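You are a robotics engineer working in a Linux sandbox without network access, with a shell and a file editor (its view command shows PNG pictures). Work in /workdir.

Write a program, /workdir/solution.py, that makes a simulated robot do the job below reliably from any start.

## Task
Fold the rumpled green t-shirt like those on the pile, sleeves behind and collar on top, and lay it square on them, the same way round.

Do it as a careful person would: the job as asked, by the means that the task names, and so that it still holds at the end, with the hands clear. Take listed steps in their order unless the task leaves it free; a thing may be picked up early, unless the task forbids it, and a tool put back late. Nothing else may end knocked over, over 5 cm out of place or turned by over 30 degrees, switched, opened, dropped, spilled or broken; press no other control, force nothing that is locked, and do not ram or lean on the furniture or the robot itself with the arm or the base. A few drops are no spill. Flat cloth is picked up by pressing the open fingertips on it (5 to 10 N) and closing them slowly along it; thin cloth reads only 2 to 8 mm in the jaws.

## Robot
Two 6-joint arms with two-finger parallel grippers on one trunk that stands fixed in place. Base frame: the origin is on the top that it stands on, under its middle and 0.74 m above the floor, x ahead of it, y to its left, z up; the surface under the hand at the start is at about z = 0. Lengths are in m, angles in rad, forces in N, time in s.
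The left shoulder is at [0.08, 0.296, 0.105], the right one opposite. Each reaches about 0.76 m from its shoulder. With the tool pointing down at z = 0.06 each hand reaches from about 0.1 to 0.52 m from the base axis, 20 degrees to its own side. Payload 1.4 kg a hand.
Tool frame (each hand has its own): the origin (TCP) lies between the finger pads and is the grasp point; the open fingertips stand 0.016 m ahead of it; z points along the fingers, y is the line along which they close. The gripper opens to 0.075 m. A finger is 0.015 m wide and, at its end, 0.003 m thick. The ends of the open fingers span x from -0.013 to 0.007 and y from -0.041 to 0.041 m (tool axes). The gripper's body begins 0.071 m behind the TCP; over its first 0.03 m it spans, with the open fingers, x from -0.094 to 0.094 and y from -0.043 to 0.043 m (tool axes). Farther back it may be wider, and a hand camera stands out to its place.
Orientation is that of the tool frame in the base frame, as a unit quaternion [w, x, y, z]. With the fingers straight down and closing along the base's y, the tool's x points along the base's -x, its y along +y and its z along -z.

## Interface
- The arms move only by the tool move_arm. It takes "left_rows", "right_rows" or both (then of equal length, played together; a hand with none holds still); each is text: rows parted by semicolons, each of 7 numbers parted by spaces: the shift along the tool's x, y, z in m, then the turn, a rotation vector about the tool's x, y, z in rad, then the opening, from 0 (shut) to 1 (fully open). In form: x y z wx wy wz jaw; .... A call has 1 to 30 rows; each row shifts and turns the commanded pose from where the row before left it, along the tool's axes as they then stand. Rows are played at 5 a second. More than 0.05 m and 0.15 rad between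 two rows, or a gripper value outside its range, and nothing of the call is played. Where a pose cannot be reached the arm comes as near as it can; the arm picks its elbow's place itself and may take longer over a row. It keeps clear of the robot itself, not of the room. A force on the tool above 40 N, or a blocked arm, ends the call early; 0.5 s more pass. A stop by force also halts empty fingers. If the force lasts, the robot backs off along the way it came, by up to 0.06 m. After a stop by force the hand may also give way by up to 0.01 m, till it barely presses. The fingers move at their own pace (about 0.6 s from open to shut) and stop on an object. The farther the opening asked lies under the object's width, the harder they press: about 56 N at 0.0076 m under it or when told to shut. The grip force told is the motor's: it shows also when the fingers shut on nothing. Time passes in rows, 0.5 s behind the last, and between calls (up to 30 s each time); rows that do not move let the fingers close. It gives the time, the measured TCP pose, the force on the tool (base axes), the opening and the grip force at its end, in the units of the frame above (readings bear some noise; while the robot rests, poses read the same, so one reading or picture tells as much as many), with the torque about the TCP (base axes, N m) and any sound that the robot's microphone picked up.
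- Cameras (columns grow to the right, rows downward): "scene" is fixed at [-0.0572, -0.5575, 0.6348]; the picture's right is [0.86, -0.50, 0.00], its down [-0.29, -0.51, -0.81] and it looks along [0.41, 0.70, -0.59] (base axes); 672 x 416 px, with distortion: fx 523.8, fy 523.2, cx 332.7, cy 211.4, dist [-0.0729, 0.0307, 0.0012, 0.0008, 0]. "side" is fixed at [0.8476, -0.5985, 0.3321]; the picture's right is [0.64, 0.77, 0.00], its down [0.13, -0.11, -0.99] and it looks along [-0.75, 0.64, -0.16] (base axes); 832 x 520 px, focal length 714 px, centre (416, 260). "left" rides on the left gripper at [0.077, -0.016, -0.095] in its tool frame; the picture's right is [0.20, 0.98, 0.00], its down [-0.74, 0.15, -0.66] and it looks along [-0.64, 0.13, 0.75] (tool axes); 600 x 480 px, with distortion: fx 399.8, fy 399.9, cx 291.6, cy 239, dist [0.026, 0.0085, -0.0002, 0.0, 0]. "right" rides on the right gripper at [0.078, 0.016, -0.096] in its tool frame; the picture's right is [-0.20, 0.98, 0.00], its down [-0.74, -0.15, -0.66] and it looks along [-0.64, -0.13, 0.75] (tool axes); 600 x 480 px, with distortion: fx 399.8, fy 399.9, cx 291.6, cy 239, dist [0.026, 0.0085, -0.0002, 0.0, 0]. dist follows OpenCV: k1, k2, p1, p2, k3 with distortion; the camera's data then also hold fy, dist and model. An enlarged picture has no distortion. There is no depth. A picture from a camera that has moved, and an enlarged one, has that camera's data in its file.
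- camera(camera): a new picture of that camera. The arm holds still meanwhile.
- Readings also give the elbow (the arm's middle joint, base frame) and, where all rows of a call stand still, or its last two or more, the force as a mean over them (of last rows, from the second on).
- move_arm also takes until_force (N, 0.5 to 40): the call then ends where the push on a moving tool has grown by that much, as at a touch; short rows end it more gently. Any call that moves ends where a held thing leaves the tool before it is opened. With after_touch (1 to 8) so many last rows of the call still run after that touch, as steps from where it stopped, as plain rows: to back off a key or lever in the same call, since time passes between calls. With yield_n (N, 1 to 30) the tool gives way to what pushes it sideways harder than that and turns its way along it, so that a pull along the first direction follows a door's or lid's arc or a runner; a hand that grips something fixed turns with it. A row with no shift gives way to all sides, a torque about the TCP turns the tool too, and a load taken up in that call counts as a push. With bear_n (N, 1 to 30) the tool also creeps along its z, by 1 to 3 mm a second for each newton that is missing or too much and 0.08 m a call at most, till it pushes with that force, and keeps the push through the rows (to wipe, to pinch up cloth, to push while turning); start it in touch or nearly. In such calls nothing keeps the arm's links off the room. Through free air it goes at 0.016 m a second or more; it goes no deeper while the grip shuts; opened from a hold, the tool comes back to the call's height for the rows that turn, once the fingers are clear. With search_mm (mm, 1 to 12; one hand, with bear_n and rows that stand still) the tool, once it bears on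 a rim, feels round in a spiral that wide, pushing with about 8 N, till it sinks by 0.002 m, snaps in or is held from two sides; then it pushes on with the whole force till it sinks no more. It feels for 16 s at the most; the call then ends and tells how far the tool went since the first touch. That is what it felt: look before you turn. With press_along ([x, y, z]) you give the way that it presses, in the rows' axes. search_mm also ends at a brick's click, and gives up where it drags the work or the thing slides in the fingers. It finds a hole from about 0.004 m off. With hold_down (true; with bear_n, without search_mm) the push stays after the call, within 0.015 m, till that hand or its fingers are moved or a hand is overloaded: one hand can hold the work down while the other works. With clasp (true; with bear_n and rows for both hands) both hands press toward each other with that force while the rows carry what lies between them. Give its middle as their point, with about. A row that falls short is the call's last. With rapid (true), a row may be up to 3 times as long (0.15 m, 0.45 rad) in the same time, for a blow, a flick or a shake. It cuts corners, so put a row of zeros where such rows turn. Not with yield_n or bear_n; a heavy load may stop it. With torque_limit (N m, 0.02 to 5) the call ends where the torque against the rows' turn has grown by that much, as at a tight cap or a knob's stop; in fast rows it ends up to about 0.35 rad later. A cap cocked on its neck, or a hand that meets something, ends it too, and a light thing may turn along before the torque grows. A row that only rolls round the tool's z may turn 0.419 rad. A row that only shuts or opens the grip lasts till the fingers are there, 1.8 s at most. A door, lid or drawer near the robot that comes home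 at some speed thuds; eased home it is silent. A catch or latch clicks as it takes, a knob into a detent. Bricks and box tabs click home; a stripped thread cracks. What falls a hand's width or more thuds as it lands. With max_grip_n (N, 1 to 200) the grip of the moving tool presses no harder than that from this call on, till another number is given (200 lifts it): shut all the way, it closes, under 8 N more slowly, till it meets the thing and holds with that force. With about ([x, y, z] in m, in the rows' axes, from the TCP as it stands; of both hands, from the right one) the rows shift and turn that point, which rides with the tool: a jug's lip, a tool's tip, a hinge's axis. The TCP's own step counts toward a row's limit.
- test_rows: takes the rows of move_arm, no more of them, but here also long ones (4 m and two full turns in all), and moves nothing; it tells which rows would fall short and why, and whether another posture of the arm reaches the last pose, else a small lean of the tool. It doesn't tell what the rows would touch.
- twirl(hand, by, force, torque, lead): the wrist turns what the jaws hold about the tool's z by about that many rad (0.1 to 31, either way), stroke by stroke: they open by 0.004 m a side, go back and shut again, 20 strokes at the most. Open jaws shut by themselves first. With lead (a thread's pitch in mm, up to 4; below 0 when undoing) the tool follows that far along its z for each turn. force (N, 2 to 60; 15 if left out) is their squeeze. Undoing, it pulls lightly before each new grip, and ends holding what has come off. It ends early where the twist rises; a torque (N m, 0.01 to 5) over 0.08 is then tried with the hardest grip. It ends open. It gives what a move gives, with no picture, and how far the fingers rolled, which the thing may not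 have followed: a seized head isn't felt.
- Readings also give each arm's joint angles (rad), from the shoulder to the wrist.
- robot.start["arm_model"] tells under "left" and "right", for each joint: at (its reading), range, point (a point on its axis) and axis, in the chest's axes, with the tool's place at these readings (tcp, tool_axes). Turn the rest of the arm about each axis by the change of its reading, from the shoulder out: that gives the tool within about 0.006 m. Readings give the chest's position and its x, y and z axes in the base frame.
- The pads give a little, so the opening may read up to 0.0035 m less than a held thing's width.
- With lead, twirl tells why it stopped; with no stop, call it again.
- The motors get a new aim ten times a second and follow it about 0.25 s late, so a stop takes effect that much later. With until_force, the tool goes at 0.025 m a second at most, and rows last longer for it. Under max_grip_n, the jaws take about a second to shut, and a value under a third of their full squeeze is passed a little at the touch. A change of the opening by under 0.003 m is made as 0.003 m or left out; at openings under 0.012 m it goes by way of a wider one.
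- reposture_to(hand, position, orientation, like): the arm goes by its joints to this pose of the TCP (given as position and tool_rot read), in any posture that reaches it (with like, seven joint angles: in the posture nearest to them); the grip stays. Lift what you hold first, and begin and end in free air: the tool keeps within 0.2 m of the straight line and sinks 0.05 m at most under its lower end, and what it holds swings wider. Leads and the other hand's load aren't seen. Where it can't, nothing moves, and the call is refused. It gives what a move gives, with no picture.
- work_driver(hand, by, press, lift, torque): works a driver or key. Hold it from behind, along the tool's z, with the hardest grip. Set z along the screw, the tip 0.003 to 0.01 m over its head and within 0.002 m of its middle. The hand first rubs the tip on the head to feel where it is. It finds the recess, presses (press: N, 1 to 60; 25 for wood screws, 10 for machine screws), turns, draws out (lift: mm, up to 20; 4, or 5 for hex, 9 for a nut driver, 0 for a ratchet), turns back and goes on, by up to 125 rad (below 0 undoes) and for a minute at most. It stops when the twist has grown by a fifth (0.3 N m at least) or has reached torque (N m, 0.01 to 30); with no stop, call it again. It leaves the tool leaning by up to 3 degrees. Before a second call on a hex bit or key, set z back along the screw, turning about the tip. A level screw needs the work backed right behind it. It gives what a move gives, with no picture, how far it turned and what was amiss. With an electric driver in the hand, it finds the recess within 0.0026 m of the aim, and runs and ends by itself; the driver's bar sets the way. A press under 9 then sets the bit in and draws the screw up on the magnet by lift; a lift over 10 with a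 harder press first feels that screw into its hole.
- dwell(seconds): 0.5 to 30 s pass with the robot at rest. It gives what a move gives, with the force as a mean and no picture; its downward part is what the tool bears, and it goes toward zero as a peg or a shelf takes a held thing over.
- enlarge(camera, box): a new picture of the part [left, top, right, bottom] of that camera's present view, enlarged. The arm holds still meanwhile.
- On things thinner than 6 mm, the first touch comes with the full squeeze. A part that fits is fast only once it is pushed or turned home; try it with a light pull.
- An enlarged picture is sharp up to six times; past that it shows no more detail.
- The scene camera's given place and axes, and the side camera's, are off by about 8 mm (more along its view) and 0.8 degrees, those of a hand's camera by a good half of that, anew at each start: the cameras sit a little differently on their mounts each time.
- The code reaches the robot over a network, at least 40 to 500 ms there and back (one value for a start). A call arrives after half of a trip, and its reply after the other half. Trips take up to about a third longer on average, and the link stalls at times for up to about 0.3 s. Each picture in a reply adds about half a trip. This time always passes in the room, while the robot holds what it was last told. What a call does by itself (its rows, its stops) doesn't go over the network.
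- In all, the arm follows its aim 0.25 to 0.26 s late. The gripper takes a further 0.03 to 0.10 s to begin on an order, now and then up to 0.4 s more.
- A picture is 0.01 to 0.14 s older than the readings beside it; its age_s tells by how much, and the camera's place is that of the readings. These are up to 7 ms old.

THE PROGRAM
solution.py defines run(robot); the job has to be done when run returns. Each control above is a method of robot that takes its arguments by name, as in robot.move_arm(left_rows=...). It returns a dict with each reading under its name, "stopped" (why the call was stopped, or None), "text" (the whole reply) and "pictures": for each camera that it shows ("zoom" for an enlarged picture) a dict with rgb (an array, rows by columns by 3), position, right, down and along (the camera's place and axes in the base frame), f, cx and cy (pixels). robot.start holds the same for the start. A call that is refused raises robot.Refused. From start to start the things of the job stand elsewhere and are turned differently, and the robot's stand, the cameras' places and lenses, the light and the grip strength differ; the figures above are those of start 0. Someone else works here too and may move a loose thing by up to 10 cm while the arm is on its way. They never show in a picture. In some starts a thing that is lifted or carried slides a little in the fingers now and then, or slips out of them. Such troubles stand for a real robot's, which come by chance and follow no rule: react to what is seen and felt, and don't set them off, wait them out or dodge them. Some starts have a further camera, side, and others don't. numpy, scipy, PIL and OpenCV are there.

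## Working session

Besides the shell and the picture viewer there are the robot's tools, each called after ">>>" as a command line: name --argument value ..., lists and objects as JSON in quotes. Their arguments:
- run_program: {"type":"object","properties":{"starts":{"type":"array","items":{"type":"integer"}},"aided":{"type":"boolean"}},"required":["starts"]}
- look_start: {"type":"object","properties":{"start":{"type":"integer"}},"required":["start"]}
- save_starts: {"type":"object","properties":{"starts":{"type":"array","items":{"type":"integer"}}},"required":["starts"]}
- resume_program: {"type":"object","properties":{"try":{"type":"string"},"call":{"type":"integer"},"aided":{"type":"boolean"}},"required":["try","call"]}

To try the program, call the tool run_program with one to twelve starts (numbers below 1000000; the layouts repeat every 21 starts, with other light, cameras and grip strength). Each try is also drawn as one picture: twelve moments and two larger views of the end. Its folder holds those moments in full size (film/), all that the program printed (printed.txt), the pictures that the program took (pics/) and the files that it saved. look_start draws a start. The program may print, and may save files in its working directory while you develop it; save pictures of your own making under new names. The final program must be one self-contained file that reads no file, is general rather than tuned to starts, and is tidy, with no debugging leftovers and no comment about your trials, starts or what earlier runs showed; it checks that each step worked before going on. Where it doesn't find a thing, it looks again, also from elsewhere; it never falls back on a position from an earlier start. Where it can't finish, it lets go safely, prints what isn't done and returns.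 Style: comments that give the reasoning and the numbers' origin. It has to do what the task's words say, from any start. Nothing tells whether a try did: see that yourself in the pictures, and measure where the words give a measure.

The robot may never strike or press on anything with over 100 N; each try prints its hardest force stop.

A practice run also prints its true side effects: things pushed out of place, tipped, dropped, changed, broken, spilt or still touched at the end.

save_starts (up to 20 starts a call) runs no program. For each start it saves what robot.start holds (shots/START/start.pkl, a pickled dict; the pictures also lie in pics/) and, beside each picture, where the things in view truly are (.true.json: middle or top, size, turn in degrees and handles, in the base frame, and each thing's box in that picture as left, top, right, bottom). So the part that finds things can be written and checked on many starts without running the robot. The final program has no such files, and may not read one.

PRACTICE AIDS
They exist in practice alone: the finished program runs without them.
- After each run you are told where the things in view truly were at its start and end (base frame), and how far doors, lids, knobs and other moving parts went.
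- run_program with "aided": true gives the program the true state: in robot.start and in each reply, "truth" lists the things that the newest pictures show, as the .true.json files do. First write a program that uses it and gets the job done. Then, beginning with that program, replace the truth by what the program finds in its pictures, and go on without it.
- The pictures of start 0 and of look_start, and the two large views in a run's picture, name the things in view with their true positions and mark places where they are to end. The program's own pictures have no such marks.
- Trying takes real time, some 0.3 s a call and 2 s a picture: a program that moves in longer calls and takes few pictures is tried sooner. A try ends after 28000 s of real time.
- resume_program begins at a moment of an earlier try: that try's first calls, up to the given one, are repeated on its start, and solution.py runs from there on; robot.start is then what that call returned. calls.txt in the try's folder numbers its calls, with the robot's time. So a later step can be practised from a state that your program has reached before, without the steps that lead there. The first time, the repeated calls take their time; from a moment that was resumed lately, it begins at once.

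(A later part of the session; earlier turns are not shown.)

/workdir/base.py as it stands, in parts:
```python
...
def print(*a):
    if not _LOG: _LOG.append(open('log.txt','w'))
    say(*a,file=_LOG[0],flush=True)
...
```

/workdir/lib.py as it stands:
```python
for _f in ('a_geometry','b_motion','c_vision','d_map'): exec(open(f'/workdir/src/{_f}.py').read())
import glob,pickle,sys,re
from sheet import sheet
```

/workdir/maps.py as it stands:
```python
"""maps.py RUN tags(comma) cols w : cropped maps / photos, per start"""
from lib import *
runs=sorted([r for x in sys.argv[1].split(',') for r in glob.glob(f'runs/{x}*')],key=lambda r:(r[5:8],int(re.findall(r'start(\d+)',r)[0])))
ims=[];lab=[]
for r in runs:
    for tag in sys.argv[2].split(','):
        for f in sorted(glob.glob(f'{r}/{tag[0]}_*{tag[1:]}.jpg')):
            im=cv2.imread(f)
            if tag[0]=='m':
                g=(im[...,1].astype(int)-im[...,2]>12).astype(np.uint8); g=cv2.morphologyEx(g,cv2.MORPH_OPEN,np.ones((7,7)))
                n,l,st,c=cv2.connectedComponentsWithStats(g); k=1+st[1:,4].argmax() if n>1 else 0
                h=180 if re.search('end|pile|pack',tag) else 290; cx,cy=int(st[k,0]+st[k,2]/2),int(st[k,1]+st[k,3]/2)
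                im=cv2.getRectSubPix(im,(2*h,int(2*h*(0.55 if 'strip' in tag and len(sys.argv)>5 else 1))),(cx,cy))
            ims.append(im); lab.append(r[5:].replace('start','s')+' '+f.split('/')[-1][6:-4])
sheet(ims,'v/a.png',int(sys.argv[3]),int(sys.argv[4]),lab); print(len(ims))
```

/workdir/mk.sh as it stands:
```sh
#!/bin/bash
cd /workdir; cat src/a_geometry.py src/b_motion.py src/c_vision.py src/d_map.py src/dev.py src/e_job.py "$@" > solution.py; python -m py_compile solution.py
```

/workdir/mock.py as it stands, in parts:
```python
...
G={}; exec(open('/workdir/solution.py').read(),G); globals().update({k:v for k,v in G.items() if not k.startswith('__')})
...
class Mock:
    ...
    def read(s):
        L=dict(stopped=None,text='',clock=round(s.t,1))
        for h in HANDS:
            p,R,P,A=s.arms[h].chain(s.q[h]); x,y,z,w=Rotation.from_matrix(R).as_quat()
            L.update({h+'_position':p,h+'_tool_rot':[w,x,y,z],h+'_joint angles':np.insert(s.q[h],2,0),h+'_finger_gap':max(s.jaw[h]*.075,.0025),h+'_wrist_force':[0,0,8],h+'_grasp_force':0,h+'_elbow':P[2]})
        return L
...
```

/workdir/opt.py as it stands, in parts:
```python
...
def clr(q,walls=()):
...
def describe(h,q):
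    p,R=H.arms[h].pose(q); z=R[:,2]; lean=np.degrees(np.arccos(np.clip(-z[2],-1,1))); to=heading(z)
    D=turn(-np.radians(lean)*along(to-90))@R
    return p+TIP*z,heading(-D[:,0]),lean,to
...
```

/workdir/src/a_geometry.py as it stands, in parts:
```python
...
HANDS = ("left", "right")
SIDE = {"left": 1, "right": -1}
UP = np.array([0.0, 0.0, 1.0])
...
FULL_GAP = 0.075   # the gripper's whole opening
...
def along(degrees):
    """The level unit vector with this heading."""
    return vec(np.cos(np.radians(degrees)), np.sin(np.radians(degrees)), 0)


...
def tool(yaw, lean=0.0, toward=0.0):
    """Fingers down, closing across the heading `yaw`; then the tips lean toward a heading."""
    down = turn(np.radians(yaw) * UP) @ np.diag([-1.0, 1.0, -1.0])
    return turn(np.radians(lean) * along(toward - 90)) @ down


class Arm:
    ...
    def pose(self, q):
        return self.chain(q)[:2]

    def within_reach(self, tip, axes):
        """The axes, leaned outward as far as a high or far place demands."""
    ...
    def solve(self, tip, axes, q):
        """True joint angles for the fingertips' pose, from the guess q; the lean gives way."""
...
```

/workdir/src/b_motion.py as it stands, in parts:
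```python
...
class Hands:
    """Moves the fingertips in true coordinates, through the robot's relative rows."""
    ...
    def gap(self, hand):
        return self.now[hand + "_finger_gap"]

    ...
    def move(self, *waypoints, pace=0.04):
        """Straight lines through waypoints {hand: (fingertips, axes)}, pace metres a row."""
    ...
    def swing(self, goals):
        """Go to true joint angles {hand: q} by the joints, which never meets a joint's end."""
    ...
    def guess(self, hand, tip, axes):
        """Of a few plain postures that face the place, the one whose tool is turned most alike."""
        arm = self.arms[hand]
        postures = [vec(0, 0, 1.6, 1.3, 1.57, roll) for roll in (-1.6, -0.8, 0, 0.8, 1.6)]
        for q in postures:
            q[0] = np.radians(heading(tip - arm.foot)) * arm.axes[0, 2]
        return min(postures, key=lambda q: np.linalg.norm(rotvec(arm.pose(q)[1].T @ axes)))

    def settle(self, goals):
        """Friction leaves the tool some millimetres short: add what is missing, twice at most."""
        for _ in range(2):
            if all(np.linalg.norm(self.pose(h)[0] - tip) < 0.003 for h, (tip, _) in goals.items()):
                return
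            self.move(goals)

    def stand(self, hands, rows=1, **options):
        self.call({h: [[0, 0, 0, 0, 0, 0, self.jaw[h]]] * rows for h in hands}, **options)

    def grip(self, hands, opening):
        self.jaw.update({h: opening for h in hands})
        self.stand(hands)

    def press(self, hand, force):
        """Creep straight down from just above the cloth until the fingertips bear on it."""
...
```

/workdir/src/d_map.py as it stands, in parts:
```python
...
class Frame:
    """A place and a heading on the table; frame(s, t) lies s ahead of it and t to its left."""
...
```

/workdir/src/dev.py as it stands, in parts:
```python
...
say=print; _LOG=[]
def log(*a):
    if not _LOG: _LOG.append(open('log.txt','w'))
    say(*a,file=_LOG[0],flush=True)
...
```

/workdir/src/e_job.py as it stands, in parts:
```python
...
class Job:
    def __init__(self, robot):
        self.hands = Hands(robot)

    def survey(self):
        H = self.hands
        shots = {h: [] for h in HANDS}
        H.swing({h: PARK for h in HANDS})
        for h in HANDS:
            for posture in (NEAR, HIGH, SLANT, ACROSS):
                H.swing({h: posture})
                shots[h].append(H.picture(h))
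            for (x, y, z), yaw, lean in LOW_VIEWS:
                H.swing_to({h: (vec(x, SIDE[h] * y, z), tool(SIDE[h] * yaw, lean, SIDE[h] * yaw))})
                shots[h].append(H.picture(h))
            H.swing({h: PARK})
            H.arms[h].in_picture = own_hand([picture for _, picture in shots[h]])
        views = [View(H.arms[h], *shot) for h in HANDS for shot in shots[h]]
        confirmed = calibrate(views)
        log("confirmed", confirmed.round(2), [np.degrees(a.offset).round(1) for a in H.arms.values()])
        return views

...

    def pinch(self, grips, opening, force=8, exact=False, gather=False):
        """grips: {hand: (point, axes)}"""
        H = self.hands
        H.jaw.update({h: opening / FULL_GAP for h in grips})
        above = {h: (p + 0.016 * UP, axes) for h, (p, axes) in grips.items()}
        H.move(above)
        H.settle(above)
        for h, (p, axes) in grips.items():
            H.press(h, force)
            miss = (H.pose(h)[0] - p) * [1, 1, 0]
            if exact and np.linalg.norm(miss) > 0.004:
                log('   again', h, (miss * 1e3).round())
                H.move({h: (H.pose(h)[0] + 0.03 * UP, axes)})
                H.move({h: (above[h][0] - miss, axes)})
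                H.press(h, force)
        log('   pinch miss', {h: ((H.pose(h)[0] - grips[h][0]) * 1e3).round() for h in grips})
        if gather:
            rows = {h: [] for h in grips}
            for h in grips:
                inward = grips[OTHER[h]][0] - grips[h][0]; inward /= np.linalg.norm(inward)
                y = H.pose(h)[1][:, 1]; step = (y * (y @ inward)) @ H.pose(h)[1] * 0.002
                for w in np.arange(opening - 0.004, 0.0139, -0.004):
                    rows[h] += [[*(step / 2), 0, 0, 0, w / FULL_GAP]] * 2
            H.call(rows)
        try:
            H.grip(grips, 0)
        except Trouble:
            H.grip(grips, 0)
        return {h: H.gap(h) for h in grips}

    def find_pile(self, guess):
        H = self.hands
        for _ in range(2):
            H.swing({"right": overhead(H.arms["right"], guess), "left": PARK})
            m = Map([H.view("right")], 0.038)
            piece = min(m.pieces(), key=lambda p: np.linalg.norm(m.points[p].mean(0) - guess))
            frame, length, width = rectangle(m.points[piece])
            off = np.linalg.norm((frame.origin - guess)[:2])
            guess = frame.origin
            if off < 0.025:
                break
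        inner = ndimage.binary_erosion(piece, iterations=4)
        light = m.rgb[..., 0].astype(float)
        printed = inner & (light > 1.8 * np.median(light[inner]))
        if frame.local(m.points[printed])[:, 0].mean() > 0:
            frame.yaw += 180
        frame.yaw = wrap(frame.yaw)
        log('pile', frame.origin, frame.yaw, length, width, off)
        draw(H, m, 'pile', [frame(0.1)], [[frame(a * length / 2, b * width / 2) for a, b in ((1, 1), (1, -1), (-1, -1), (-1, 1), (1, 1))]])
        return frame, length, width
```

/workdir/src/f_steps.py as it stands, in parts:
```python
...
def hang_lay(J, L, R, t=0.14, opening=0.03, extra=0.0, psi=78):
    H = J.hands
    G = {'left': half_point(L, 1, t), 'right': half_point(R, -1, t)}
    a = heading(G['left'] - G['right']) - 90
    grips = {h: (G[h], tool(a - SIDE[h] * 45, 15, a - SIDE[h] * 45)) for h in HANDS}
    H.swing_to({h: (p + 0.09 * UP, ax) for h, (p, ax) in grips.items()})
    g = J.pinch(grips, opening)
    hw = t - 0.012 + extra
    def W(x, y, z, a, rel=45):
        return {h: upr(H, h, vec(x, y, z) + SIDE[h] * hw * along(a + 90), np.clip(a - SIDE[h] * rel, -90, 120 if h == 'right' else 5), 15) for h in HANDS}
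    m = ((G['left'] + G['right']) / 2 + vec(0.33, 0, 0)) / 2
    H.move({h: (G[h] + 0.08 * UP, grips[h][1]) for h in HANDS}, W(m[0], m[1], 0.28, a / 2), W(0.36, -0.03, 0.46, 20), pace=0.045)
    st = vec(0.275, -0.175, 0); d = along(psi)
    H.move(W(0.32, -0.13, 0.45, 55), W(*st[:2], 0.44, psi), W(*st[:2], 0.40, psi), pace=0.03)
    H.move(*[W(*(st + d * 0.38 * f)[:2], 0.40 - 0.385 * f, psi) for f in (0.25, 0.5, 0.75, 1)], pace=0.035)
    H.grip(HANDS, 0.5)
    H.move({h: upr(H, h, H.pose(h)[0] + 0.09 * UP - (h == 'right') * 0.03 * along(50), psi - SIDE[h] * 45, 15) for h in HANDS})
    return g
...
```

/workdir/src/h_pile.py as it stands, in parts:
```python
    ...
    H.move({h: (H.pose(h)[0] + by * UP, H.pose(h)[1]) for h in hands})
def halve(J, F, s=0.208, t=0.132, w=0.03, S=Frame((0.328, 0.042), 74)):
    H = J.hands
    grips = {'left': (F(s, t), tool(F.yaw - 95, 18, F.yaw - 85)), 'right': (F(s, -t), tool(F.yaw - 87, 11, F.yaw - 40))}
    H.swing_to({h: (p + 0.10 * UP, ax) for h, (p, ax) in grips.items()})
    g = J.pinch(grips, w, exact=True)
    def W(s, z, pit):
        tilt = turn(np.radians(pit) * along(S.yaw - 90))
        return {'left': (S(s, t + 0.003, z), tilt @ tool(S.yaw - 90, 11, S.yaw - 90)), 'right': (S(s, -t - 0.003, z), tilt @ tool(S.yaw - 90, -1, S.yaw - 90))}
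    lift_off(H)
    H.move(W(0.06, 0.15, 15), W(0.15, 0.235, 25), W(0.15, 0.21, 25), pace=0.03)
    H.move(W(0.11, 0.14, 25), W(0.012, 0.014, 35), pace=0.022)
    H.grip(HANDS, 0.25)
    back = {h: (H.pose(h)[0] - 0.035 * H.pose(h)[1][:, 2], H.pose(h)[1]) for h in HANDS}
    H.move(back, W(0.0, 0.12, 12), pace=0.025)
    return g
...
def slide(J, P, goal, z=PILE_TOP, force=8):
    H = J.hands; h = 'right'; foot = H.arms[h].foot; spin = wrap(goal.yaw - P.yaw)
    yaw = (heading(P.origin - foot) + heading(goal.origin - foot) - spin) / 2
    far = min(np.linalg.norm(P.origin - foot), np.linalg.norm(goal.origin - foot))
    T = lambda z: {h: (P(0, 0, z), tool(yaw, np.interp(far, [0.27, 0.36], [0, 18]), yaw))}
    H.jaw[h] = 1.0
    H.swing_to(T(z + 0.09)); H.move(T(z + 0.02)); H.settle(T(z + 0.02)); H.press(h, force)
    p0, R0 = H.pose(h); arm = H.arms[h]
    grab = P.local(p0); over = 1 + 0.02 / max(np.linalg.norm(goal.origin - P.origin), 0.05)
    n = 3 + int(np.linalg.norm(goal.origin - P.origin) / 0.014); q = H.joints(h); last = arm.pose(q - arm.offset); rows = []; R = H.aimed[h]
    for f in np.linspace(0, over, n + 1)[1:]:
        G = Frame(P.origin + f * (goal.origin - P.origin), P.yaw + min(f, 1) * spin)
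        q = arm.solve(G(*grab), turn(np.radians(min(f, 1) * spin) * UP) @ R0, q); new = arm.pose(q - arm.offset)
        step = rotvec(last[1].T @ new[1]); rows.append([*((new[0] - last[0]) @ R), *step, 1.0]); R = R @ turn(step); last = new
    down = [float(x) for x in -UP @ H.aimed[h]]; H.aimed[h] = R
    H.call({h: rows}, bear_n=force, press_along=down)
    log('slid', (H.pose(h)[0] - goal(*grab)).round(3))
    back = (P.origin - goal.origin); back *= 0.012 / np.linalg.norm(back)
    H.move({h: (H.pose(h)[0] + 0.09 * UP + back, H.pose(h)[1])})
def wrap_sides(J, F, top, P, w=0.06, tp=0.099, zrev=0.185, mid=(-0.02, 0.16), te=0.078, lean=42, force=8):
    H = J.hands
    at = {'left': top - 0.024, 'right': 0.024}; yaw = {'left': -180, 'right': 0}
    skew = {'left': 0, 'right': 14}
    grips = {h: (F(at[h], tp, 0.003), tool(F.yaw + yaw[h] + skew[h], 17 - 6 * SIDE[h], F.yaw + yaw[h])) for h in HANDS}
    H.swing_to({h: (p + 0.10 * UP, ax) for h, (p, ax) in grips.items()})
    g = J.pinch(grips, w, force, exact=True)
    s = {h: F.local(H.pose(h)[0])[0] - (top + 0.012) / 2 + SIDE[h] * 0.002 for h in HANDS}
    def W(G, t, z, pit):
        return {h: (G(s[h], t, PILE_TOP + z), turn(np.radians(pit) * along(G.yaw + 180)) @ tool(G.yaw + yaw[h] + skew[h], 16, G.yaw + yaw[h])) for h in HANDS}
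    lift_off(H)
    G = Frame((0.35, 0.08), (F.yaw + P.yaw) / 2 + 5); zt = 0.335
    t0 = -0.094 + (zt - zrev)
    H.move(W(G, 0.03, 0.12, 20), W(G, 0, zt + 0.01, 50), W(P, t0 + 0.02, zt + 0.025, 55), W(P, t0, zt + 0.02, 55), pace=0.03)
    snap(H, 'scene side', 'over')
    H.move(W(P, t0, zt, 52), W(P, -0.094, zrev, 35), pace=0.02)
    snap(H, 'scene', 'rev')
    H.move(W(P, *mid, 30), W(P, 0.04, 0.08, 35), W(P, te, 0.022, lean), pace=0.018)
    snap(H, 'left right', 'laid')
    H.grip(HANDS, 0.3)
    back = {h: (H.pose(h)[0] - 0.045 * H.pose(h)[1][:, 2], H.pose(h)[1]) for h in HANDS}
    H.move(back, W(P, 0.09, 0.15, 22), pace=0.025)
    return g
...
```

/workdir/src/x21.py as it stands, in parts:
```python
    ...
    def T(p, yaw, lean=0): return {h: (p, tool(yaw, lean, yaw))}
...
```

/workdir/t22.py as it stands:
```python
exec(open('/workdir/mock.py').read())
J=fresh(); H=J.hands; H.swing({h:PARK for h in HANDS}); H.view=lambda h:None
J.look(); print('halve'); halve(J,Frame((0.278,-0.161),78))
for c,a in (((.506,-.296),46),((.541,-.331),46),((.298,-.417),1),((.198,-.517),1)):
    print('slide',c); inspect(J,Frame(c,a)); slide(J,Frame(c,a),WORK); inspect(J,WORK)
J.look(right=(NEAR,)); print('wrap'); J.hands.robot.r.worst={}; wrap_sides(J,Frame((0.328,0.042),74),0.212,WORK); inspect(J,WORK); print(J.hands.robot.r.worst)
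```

```bash
cd /workdir && python - <<'EOF'
s=open('src/h_pile.py').read()
s=s.replace("""    grips = {'left': (F(s, t), tool(F.yaw - 95, 18, F.yaw - 85)), 'right': (F(s, -t), tool(F.yaw - 87, 11, F.yaw - 40))}
""","""    grips = {'left': level(H, 'left', F(s, t), F.yaw - 95, 20), 'right': level(H, 'right', F(s, -t), F.yaw - 78, 8)}
""")
s=s.replace("def halve(","""def level(H, h, tip, yaw, lean):
    \"\"\"A pose with both fingertips equally high: it leans only about the closing line.\"\"\"
    outward = np.sign(along(yaw) @ (tip - H.arms[h].foot))
    for more in range(40):
        axes = tool(yaw, lean + outward * more, yaw)
        if np.allclose(H.arms[h].within_reach(tip, axes), axes):
            break
    return tip, axes
def halve(""")
s=s.replace("grips = {h: (F(at[h], tp, 0.003), tool(F.yaw + yaw[h] + skew[h], 17 - 6 * SIDE[h], F.yaw + yaw[h])) for h in HANDS}","grips = {h: level(H, h, F(at[h], tp, 0.003), F.yaw + yaw[h] + skew[h], 17 - 6 * SIDE[h]) for h in HANDS}")
s=s.replace("@ tool(G.yaw + yaw[h] + skew[h], 16, G.yaw + yaw[h]))","@ tool(G.yaw + yaw[h] + skew[h], 16, G.yaw + yaw[h] + skew[h]))")
s=s.replace("n = 3 + int(np.linalg.norm(goal.origin - P.origin) / 0.014);","n = min(30, 3 + int(np.linalg.norm(goal.origin - P.origin) / 0.014));")
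open('src/h_pile.py','w').write(s)
s=open('src/e_job.py').read()
a=s.index("    def pinch("); b=s.index("    def find_pile(")
s=s[:a]+'''    def pinch(self, grips, opening, force=8, exact=False, least=0.0012):
        """grips: {hand: (point, axes)}"""
        H = self.hands
        todo = dict(grips)
        for attempt in range(3):
            H.jaw.update({h: opening / FULL_GAP for h in todo})
            above = {h: (p + 0.018 * UP, axes) for h, (p, axes) in todo.items()}
            H.move(above)
            H.settle(above)
            for h, (p, axes) in todo.items():
                H.press(h, force + 3 * attempt)
                miss = (H.pose(h)[0] - p) * [1, 1, 0]
                if exact and np.linalg.norm(miss) > 0.007:
                    log('   again', h, (miss * 1e3).round())
                    H.move({h: (H.pose(h)[0] + 0.03 * UP, axes)})
                    H.move({h: (above[h][0] - miss, axes)})
                    H.press(h, force + 3 * attempt)
            log('   pinch miss', {h: ((H.pose(h)[0] - grips[h][0]) * 1e3).round() for h in todo}, 'tilt', [np.degrees(H.pose(h)[1][2, 1]).round(1) for h in todo])
            H.jaw.update({h: 0 for h in todo})
            try:
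                H.stand(todo, **self.close)
            except Trouble:
                H.stand(todo)
            todo = {h: grips[h] for h in todo if H.gap(h) < least}
            if not todo:
                break
            say('retry', {h: H.gap(h) for h in todo})
            H.grip(todo, opening / FULL_GAP * 0.6)
            H.move({h: (H.pose(h)[0] + 0.04 * UP, H.pose(h)[1]) for h in todo})
        return {h: (H.gap(h), H.now[h + '_grasp_force']) for h in grips}

'''+s[b:]
s=s.replace("        self.hands = Hands(robot)\n","        self.hands = Hands(robot)\n        self.close = {}\n")
s=s.replace("""        H = self.hands
        for _ in range(2):
            H.swing({"right": overhead""","""        H = self.hands
        H.jaw = {h: 1.0 for h in HANDS}
        for _ in range(2):
            H.swing({"right": overhead""")
open('src/e_job.py','w').write(s)
s=open('src/x22.py').read()
s=s.replace("say(v)\n","say(v); J.close = v.pop('close', {})\n")
open('src/x22.py','w').write(s)
EOF
./mk.sh src/f_steps.py src/h_pile.py src/x22.py && python t22.py | cut -c1-400 | grep -v "w0 "; cat > /tmp/t.py <<'EOF'
exec(open('/workdir/opt.py').read())
F=Frame((0.283,-0.167),79)
for yl,ll,yr in ((-95,20,-78),(-100,24,-78),(-90,24,-70),(-100,24,-70),(-90,26,-78),(-80,26,-78)):
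    g={'left':level(H,'left',F(.208,.132),F.yaw+yl,ll),'right':level(H,'right',F(.208,-.132),F.yaw+yr,8)}
    q=[H.arms[h].solve(*g[h],H.guess(h,*g[h])) for h in HANDS]; D,T,Sf,W,nm=clr(q,((0,.595),))
    print(yl,ll,yr,[np.round(describe(h,x)[1:]) for h,x in zip(HANDS,q)],D.min().round(3),nm,(T.min()-.03).round(3),np.round(W,3))
EOF
python /tmp/t.py; grep -h "pinch miss" -A1 runs/028_start10/log.txt | cut -c1-200
```

```text
1 {'l': [243, 302, 309], 'r': [243, -301, 309]} ['w45 -0.045 lw2']
halve
17 {'l': [194, 77, 135], 'r': [454, -1, 134]} ['mast 0.017 lcam']
slide (0.506, -0.296)
slide (0.541, -0.331)
slide (0.298, -0.417)
slide (0.198, -0.517)
wrap
{'jump': (np.float64(-0.27802064555872685), 'l'), 'ik': (np.float64(-3.462179094619522e-05), 'r'), 'elbow': (np.float64(0.8295635217536308), 'r'), 'arms': (np.float64(0.03533373824882596), 'body/body'), 'w45': (np.float64(0.02317663208313949), 'lcam'), 's45': (np.float64(0.11428636546081003), 'lelbow'), 'w0': (np.float64(0.02305736677030847), 'lbody'), 's0': (np.float64(0.06886099071244159), 'lcam
-95 20 -78 [array([-16.,  20., -16.]), array([ 1., 17.,  1.])] 0.048 body/cam 0.049 [0.099]
-100 24 -78 [array([-21.,  24., -21.]), array([ 1., 17.,  1.])] 0.059 body/cam 0.042 [0.099]
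-90 24 -70 [array([-11.,  24., -11.]), array([ 9., 16.,  9.])] 0.064 body/cam 0.042 [0.095]
-100 24 -70 [array([-21.,  24., -21.]), array([ 9., 16.,  9.])] 0.068 body/cam 0.042 [0.095]
-90 26 -78 [array([-11.,  26., -11.]), array([ 1., 17.,  1.])] 0.059 body/cam 0.038 [0.099]
-80 26 -78 [array([-1., 26., -1.]), array([ 1., 17.,  1.])] 0.056 body/cam 0.038 [0.099]
   pinch miss {'left': array([ 1., -2.,  4.]), 'right': array([2., 1., 5.])}
[42] 84s t=85.0 n=1   | l [432 124   3] F[0 0 8] g1.9/14 | r [397 -83   5] F[2 1 7] g0.0/42
```

```bash
cd /workdir && sed -i "s/F.yaw - 95, 20), 'right': level(H, 'right', F(s, -t), F.yaw - 78, 8)/F.yaw - 96, 22), 'right': level(H, 'right', F(s, -t), F.yaw - 76, 8)/" src/h_pile.py && sed -i "s/grips = {h: (G\[h\], tool(a - SIDE\[h\] \* 45, 15, a - SIDE\[h\] \* 45)) for h in HANDS}/grips = {h: level(H, h, G[h], a - SIDE[h] * 45, 15) for h in HANDS}/" src/f_steps.py && ./mk.sh src/f_steps.py src/h_pile.py src/x22.py && python t22.py | cut -c1-200 | grep -v "w0 "
cat > variants.json <<'EOF'
{"all":{"w":0.06,"zrev":0.185},
"0":{"close":{"max_grip_n":45}},
"1":{"zrev":0.205},
"5":{"zrev":0.165,"close":{"max_grip_n":45}},
"12":{"w":0.07},
"7":{"w":0.05,"close":{"max_grip_n":25}},
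"8":{"zrev":0.205,"w":0.07,"close":{"max_grip_n":45}},
"4":{},
"10":{"close":{"max_grip_n":45}},
"16":{"zrev":0.205},
"9":{}}
EOF
```

```text
1 {'l': [243, 302, 309], 'r': [243, -301, 309]} ['w45 -0.045 lw2']
halve
17 {'l': [194, 77, 135], 'r': [454, -1, 134]} ['mast 0.017 lcam']
slide (0.506, -0.296)
slide (0.541, -0.331)
slide (0.298, -0.417)
slide (0.198, -0.517)
wrap
{'jump': (np.float64(-0.2780419622439141), 'l'), 'ik': (np.float64(-3.461767367009101e-05), 'r'), 'elbow': (np.float64(0.8298967744727412), 'r'), 'arms': (np.float64(0.03533325517142634), 'body/body')
```

>>> run_program --starts '[0,1,5,12,7,8,4,10,16,9]' --aided true

```text
start 0: the program ran to its end; ended at 182 s after 101 calls; force stops 0; side effects: tee pile was pushed out of place; promo tee is still touched; picture: runs/029_start0/film.png
truly, at the start (base frame, m): green t-shirt middle [0.252, 0.024, 0.009], its own corners (two of the hem, then the upper outer ends) [[0.054, 0.009, 0.002], [0.245, -0.136, 0.002], [0.403, -0.12, 0.002], [0.18, 0.248, 0.003]], the middle of its top edge [0.404, 0.105, 0.002], 64% lying open; folded green t-shirt middle [0.506, -0.296, 0.031], turned -44.0 degrees; folded green t-shirt middle [0.519, -0.294, 0.01], turned -46.0 degrees
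truly, at the end (base frame, m): green t-shirt middle [0.341, 0.128, 0.012], its own corners (two of the hem, then the upper outer ends) [[0.213, 0.217, 0.002], [0.495, 0.151, 0.01], [0.518, 0.139, 0.001], [0.167, 0.191, 0.001]], the middle of its top edge [0.365, 0.215, 0.002], 43% lying open; folded green t-shirt middle [0.44, -0.146, 0.031], turned -29.0 degrees; folded green t-shirt middle [0.449, -0.136, 0.01], turned -31.0 degrees
{'w': 0.06, 'zrev': 0.185, 'close': {'max_grip_n': 45}}
{'left': (0.0019, 55.8), 'right': (0.003, 56.2)} 2] open 0.97 top 0.032
state 55
{'left': (0.0024, 55.9), 'right': (0.0024, 56.5)} 2] open 0.43 top 0.043
pile [ 0.434 -0.171  0.   ] 59 [([0.44, -0.146, 0.031], -29.0), ([0.449, -0.136, 0.01], -31.0)]
halved [0.319 0.039 0.   ] 72 0.0043 w 0.31 [np.float64(0.163), np.float64(0.178), np.float64(0.169), np.float64(0.178), np.float64(0.166)]
state 90
TROUBLE Trouble('a pose was out of reach')

start 1: the program ran to its end; ended at 171 s after 93 calls; force stops 0; side effects: tee pile was pushed out of place; promo tee is still touched; picture: runs/029_start1/film.png
truly, at the start (base frame, m): green t-shirt middle [0.238, 0.058, 0.009], its own corners (two of the hem, then the upper outer ends) [[0.043, 0.021, 0.002], [0.248, -0.102, 0.002], [0.404, -0.069, 0.002], [0.142, 0.273, 0.003]], the middle of its top edge [0.38, 0.155, 0.002], 63% lying open; folded green t-shirt middle [0.506, -0.296, 0.031], turned -44.0 degrees; folded green t-shirt middle [0.519, -0.294, 0.01], turned -46.0 degrees
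truly, at the end (base frame, m): green t-shirt middle [0.358, 0.133, 0.013], its own corners (two of the hem, then the upper outer ends) [[0.243, 0.152, 0.002], [0.504, 0.109, 0.009], [0.528, 0.077, 0.001], [0.199, 0.196, 0.001]], the middle of its top edge [0.393, 0.2, 0.002], 44% lying open; folded green t-shirt middle [0.433, -0.167, 0.031], turned -32.0 degrees; folded green t-shirt middle [0.443, -0.159, 0.01], turned -35.0 degrees
{'w': 0.06, 'zrev': 0.205}
{'left': (0.0035, 14.8), 'right': (0.004, 16.7)} 2] open 0.94 top 0.035
state 52
{'left': (0.0026, 17.4), 'right': (0.0034, 12.4)} 2] open 0.43 top 0.039
pile [ 0.429 -0.172  0.   ] 57 [([0.433, -0.167, 0.031], -32.0), ([0.443, -0.159, 0.01], -35.0)]
halved [0.334 0.048 0.   ] 74 0.0058 w 0.309 [np.float64(0.178), np.float64(0.184), np.float64(0.171), np.float64(0.174), np.float64(0.184)]
state 88
TROUBLE Trouble('stopped in row 1 (left hand): the arm was blocked (hand on the other arm); the commanded pose is now the measured one')

start 5: the program ran to its end; ended at 183 s after 96 calls; force stops 0; side effects: tee pile was pushed out of place; promo tee is still touched; picture: runs/029_start5/film.png
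truly, at the start (base frame, m): green t-shirt middle [0.228, -0.015, 0.009], its own corners (two of the hem, then the upper outer ends) [[0.035, -0.062, 0.002], [0.247, -0.174, 0.002], [0.401, -0.133, 0.002], [0.121, 0.195, 0.003]], the middle of its top edge [0.365, 0.09, 0.002], 64% lying open; folded green t-shirt middle [0.506, -0.296, 0.031], turned -44.0 degrees; folded green t-shirt middle [0.519, -0.294, 0.01], turned -46.0 degrees
truly, at the end (base frame, m): green t-shirt middle [0.339, 0.123, 0.01], its own corners (two of the hem, then the upper outer ends) [[0.193, 0.184, 0.002], [0.492, 0.132, 0.01], [0.507, 0.066, 0.001], [0.174, 0.186, 0.001]], the middle of its top edge [0.368, 0.205, 0.002], 45% lying open; folded green t-shirt middle [0.415, -0.167, 0.031], turned -33.0 degrees; folded green t-shirt middle [0.424, -0.158, 0.01], turned -36.0 degrees
{'w': 0.06, 'zrev': 0.165, 'close': {'max_grip_n': 45}}
{'left': (0.0026, 57.8), 'right': (0.0016, 58.1)} 3] open 0.94 top 0.026
state 53
{'left': (0.0026, 58.5), 'right': (0.0032, 57.5)} 2] open 0.44 top 0.038
pile [ 0.429 -0.173  0.   ] 56 [([0.415, -0.167, 0.031], -33.0), ([0.424, -0.158, 0.01], -36.0)]
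halved [0.332 0.042 0.   ] 75 0.0035 w 0.325 [np.float64(0.172), np.float64(0.17), np.float64(0.174), np.float64(0.195), np.float64(0.185)]
state 87
TROUBLE Trouble('a pose was out of reach')

start 12: the program ran to its end; ended at 207 s after 95 calls; force stops 0; side effects: tee pile was pushed out of place; picture: runs/029_start12/film.png
truly, at the start (base frame, m): green t-shirt middle [0.219, -0.058, 0.009], its own corners (two of the hem, then the upper outer ends) [[0.033, -0.127, 0.002], [0.256, -0.214, 0.002], [0.404, -0.155, 0.002], [0.088, 0.138, 0.003]], the middle of its top edge [0.343, 0.062, 0.002], 64% lying open; folded green t-shirt middle [0.506, -0.296, 0.031], turned -44.0 degrees; folded green t-shirt middle [0.519, -0.294, 0.01], turned -46.0 degrees
truly, at the end (base frame, m): green t-shirt middle [0.346, 0.124, 0.013], its own corners (two of the hem, then the upper outer ends) [[0.22, 0.176, 0.002], [0.497, 0.11, 0.002], [0.517, 0.081, 0.001], [0.192, 0.192, 0.001]], the middle of its top edge [0.387, 0.213, 0.002], 43% lying open; folded green t-shirt middle [0.421, -0.166, 0.031], turned -29.0 degrees; folded green t-shirt middle [0.43, -0.156, 0.01], turned -31.0 degrees
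{'w': 0.07, 'zrev': 0.185}
{'left': (0.0037, 14.8), 'right': (0.0038, 21.7)} 2] open 0.93 top 0.027
state 55
{'left': (0.0026, 6.6), 'right': (0.0037, 14.9)} 2] open 0.43 top 0.045
pile [ 0.43  -0.173  0.   ] 61 [([0.421, -0.166, 0.031], -29.0), ([0.43, -0.156, 0.01], -31.0)]
halved [0.327 0.039 0.   ] 72 0.0055 w 0.313 [np.float64(0.165), np.float64(0.185), np.float64(0.178), np.float64(0.184), np.float64(0.172)]
state 91
TROUBLE Trouble('stopped in row 1 (left hand): the arm was blocked (hand on the other arm); the commanded pose is now the measured one')

start 7: the program ran to its end; ended at 237 s after 129 calls; force stops 0; side effects: tee pile was pushed out of place; picture: runs/029_start7/film.png
truly, at the start (base frame, m): green t-shirt middle [0.238, 0.024, 0.009], its own corners (two of the hem, then the upper outer ends) [[0.043, 0.065, 0.002], [0.187, -0.127, 0.002], [0.343, -0.156, 0.002], [0.231, 0.26, 0.003]], the middle of its top edge [0.407, 0.06, 0.002], 64% lying open; folded green t-shirt middle [0.506, -0.296, 0.031], turned -44.0 degrees; folded green t-shirt middle [0.519, -0.294, 0.01], turned -46.0 degrees
truly, at the end (base frame, m): green t-shirt middle [0.525, -0.202, 0.045], its own corners (two of the hem, then the upper outer ends) [[0.532, -0.135, 0.062], [0.427, -0.11, 0.043], [0.433, -0.173, 0.043], [0.518, -0.156, 0.055]], the middle of its top edge [0.56, -0.116, 0.002], 25% lying open; folded green t-shirt middle [0.417, -0.173, 0.031], turned -36.0 degrees; folded green t-shirt middle [0.427, -0.164, 0.01], turned -38.0 degrees
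{'w': 0.05, 'zrev': 0.185, 'close': {'max_grip_n': 25}}
{'left': (0.0021, 26.0), 'right': (0.0035, 27.5)} 2] open 0.91 top 0.034
state 54
{'left': (0.0024, 26.5), 'right': (0.0032, 26.5)} 2] open 0.44 top 0.039
pile [ 0.426 -0.178  0.   ] 54 [([0.417, -0.173, 0.031], -36.0), ([0.427, -0.164, 0.01], -38.0)]
halved [0.333 0.037 0.   ] 71 0.0047 w 0.327 [np.float64(0.184), np.float64(0.202), np.float64(0.186), np.float64(0.192), np.float64(0.187)]
state 90
{'left': (0.0053, 26.7), 'right': (0.0053, 27.1)}
c [[416, -107, 59], [459, -260, 47], [578, -313, 27], [632, -123, 1]] own [[532, -135, 62], [427, -110, 43], [433, -173, 43], [518, -156, 55]] neck [560, -116, 2] open 0.25 top 0.098
TROUBLE Trouble('the fingers did not come to rest on the cloth')

start 8: the program ran to its end; ended at 184 s after 113 calls; force stops 0; side effects: tee pile was pushed out of place; promo tee is still touched; picture: runs/029_start8/film.png
truly, at the start (base frame, m): green t-shirt middle [0.244, -0.036, 0.009], its own corners (two of the hem, then the upper outer ends) [[0.055, -0.098, 0.002], [0.275, -0.193, 0.002], [0.425, -0.14, 0.002], [0.119, 0.164, 0.003]], the middle of its top edge [0.371, 0.08, 0.002], 64% lying open; folded green t-shirt middle [0.506, -0.296, 0.031], turned -44.0 degrees; folded green t-shirt middle [0.519, -0.294, 0.01], turned -46.0 degrees
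truly, at the end (base frame, m): green t-shirt middle [0.335, 0.115, 0.013], its own corners (two of the hem, then the upper outer ends) [[0.195, 0.166, 0.009], [0.49, 0.141, 0.001], [0.518, 0.11, 0.001], [0.198, 0.178, 0.004]], the middle of its top edge [0.34, 0.226, 0.002], 42% lying open; folded green t-shirt middle [0.44, -0.164, 0.031], turned -30.0 degrees; folded green t-shirt middle [0.452, -0.162, 0.01], turned -33.0 degrees
{'w': 0.07, 'zrev': 0.205, 'close': {'max_grip_n': 45}}
{'left': (0.0029, 54.9), 'right': (0.0029, 55.1)} 2] open 0.95 top 0.031
state 55
{'left': (0.0019, 54.7), 'right': (0.0036, 45.2)} 2] open 0.45 top 0.049
pile [ 0.438 -0.176  0.   ] 59 [([0.44, -0.164, 0.031], -30.0), ([0.452, -0.162, 0.01], -33.0)]
halved [0.324 0.037 0.   ] 77 0.0061 w 0.314 [np.float64(0.178), np.float64(0.193), np.float64(0.191), np.float64(0.189), np.float64(0.181)]
state 89
{'left': (0.0034, 54.3), 'right': (0.006, 51.9)}
TROUBLE Trouble('stopped in row 2 (left hand): the arm was blocked (hand on the other arm); the commanded pose is now the measured one')

start 4: the program ran to its end; ended at 183 s after 95 calls; force stops 0; side effects: tee pile was pushed out of place; promo tee is still touched; picture: runs/029_start4/film.png
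truly, at the start (base frame, m): green t-shirt middle [0.243, 0.03, 0.009], its own corners (two of the hem, then the upper outer ends) [[0.047, 0.069, 0.002], [0.193, -0.122, 0.002], [0.349, -0.15, 0.002], [0.233, 0.265, 0.003]], the middle of its top edge [0.41, 0.068, 0.002], 63% lying open; folded green t-shirt middle [0.541, -0.331, 0.031], turned -44.0 degrees; folded green t-shirt middle [0.554, -0.329, 0.01], turned -46.0 degrees
truly, at the end (base frame, m): green t-shirt middle [0.33, 0.136, 0.012], its own corners (two of the hem, then the upper outer ends) [[0.186, 0.228, 0.002], [0.474, 0.129, 0.001], [0.504, 0.093, 0.001], [0.176, 0.204, 0.001]], the middle of its top edge [0.366, 0.186, 0.002], 44% lying open; folded green t-shirt middle [0.411, -0.165, 0.031], turned -33.0 degrees; folded green t-shirt middle [0.421, -0.156, 0.01], turned -35.0 degrees
{'w': 0.06, 'zrev': 0.185}
{'left': (0.0022, 60.6), 'right': (0.0041, 17.8)} 4] open 0.96 top 0.027
state 55
{'left': (0.0033, 13.0), 'right': (0.0026, 60.3)} 2] open 0.43 top 0.047
pile [ 0.43  -0.175  0.   ] 57 [([0.411, -0.165, 0.031], -33.0), ([0.421, -0.156, 0.01], -35.0)]
halved [0.33  0.051 0.   ] 73 0.0032 w 0.329 [np.float64(0.171), np.float64(0.179), np.float64(0.172), np.float64(0.162), np.float64(0.177)]
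state 90
TROUBLE Trouble('stopped in row 1 (left hand): the arm was blocked (hand on the other arm); the commanded pose is now the measured one')

start 10: the program ran to its end; ended at 185 s after 95 calls; force stops 0; side effects: tee pile was pushed out of place; picture: runs/029_start10/film.png
truly, at the start (base frame, m): green t-shirt middle [0.291, 0.029, 0.009], its own corners (two of the hem, then the upper outer ends) [[0.136, 0.155, 0.002], [0.176, -0.082, 0.002], [0.302, -0.179, 0.002], [0.392, 0.242, 0.003]], the middle of its top edge [0.457, -0.016, 0.002], 64% lying open; folded green t-shirt middle [0.298, -0.417, 0.031], turned -89.0 degrees; folded green t-shirt middle [0.309, -0.424, 0.01], turned -91.0 degrees
truly, at the end (base frame, m): green t-shirt middle [0.343, 0.117, 0.012], its own corners (two of the hem, then the upper outer ends) [[0.207, 0.179, 0.001], [0.503, 0.136, 0.01], [0.505, 0.079, 0.001], [0.191, 0.214, 0.004]], the middle of its top edge [0.37, 0.194, 0.002], 41% lying open; folded green t-shirt middle [0.404, -0.187, 0.031], turned -44.0 degrees; folded green t-shirt middle [0.414, -0.188, 0.01], turned -47.0 degrees
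{'w': 0.06, 'zrev': 0.185, 'close': {'max_grip_n': 45}}
{'left': (0.0024, 55.3), 'right': (0.0012, 55.4)} 2] open 0.93 top 0.031
state 56
{'left': (0.0027, 55.5), 'right': (0.0029, 55.3)} 2] open 0.41 top 0.042
pile [ 0.412 -0.189  0.   ] 45 [([0.404, -0.187, 0.031], -44.0), ([0.414, -0.188, 0.01], -47.0)]
halved [0.336 0.046 0.   ] 74 0.0015 w 0.337 [np.float64(0.154), np.float64(0.162), np.float64(0.161), np.float64(0.177), np.float64(0.17)]
state 92
TROUBLE Trouble('a pose was out of reach')

start 16: the program ran to its end; ended at 209 s after 98 calls; force stops 0; side effects: tee pile was pushed out of place; picture: runs/029_start16/film.png
truly, at the start (base frame, m): green t-shirt middle [0.282, 0.003, 0.009], its own corners (two of the hem, then the upper outer ends) [[0.173, 0.17, 0.002], [0.138, -0.067, 0.002], [0.227, -0.199, 0.002], [0.444, 0.174, 0.003]], the middle of its top edge [0.425, -0.092, 0.002], 64% lying open; folded green t-shirt middle [0.298, -0.417, 0.031], turned -89.0 degrees; folded green t-shirt middle [0.309, -0.424, 0.01], turned -91.0 degrees
truly, at the end (base frame, m): green t-shirt middle [0.336, 0.13, 0.013], its own corners (two of the hem, then the upper outer ends) [[0.206, 0.202, 0.002], [0.491, 0.111, 0.004], [0.483, 0.09, 0.003], [0.159, 0.181, 0.001]], the middle of its top edge [0.364, 0.201, 0.003], 43% lying open; folded green t-shirt middle [0.394, -0.189, 0.031], turned -43.0 degrees; folded green t-shirt middle [0.405, -0.192, 0.01], turned -46.0 degrees
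{'w': 0.06, 'zrev': 0.205}
{'left': (0.0023, 7.5), 'right': (0.0023, 16.0)} 2] open 0.87 top 0.032
state 56
{'left': (0.0035, 16.8), 'right': (0.0023, 14.6)} 3] open 0.43 top 0.036
pile [ 0.411 -0.193  0.   ] 46 [([0.394, -0.189, 0.031], -43.0), ([0.405, -0.192, 0.01], -46.0)]
halved [0.325 0.049 0.   ] 73 0.0054 w 0.318 [np.float64(0.173), np.float64(0.183), np.float64(0.162), np.float64(0.188), np.float64(0.176)]
state 90
TROUBLE Trouble('a pose was out of reach')

start 9: the program ran to its end; ended at 199 s after 96 calls; force stops 0; side effects: tee pile was pushed out of place; picture: runs/029_start9/film.png
truly, at the start (base frame, m): green t-shirt middle [0.221, -0.092, 0.009], its own corners (two of the hem, then the upper outer ends) [[0.087, 0.056, 0.002], [0.09, -0.184, 0.002], [0.199, -0.3, 0.002], [0.354, 0.102, 0.003]], the middle of its top edge [0.378, -0.162, 0.002], 64% lying open; folded green t-shirt middle [0.198, -0.517, 0.031], turned -89.0 degrees; folded green t-shirt middle [0.209, -0.524, 0.01], turned -91.0 degrees
truly, at the end (base frame, m): green t-shirt middle [0.391, 0.092, 0.01], its own corners (two of the hem, then the upper outer ends) [[0.306, -0.114, 0.002], [0.508, -0.015, 0.007], [0.468, 0.06, 0.005], [0.192, 0.171, 0.014]], the middle of its top edge [0.442, 0.232, 0.002], 62% lying open; folded green t-shirt middle [0.404, -0.183, 0.031], turned -36.0 degrees; folded green t-shirt middle [0.416, -0.192, 0.01], turned -39.0 degrees
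{'w': 0.06, 'zrev': 0.185}
{'left': (0.0019, 12.3), 'right': (0.0036, 11.0)} 2] open 0.82 top 0.031
state 56
{'left': (0.0012, 0.7), 'right': (0.0024, 7.1)} 2] open 0.62 top 0.046
pile [ 0.4   -0.107  0.   ] 101 [([0.404, -0.183, 0.031], -36.0), ([0.416, -0.192, 0.01], -39.0)]
TROUBLE AttributeError("'NoneType' object has no attribute 'local'")
```

```bash
cd /workdir; python maps.py 029 mhalf 4 480; sed -i 's/^x//' /dev/null
```

```text
9sed: couldn't edit /dev/null: not a regular file
```

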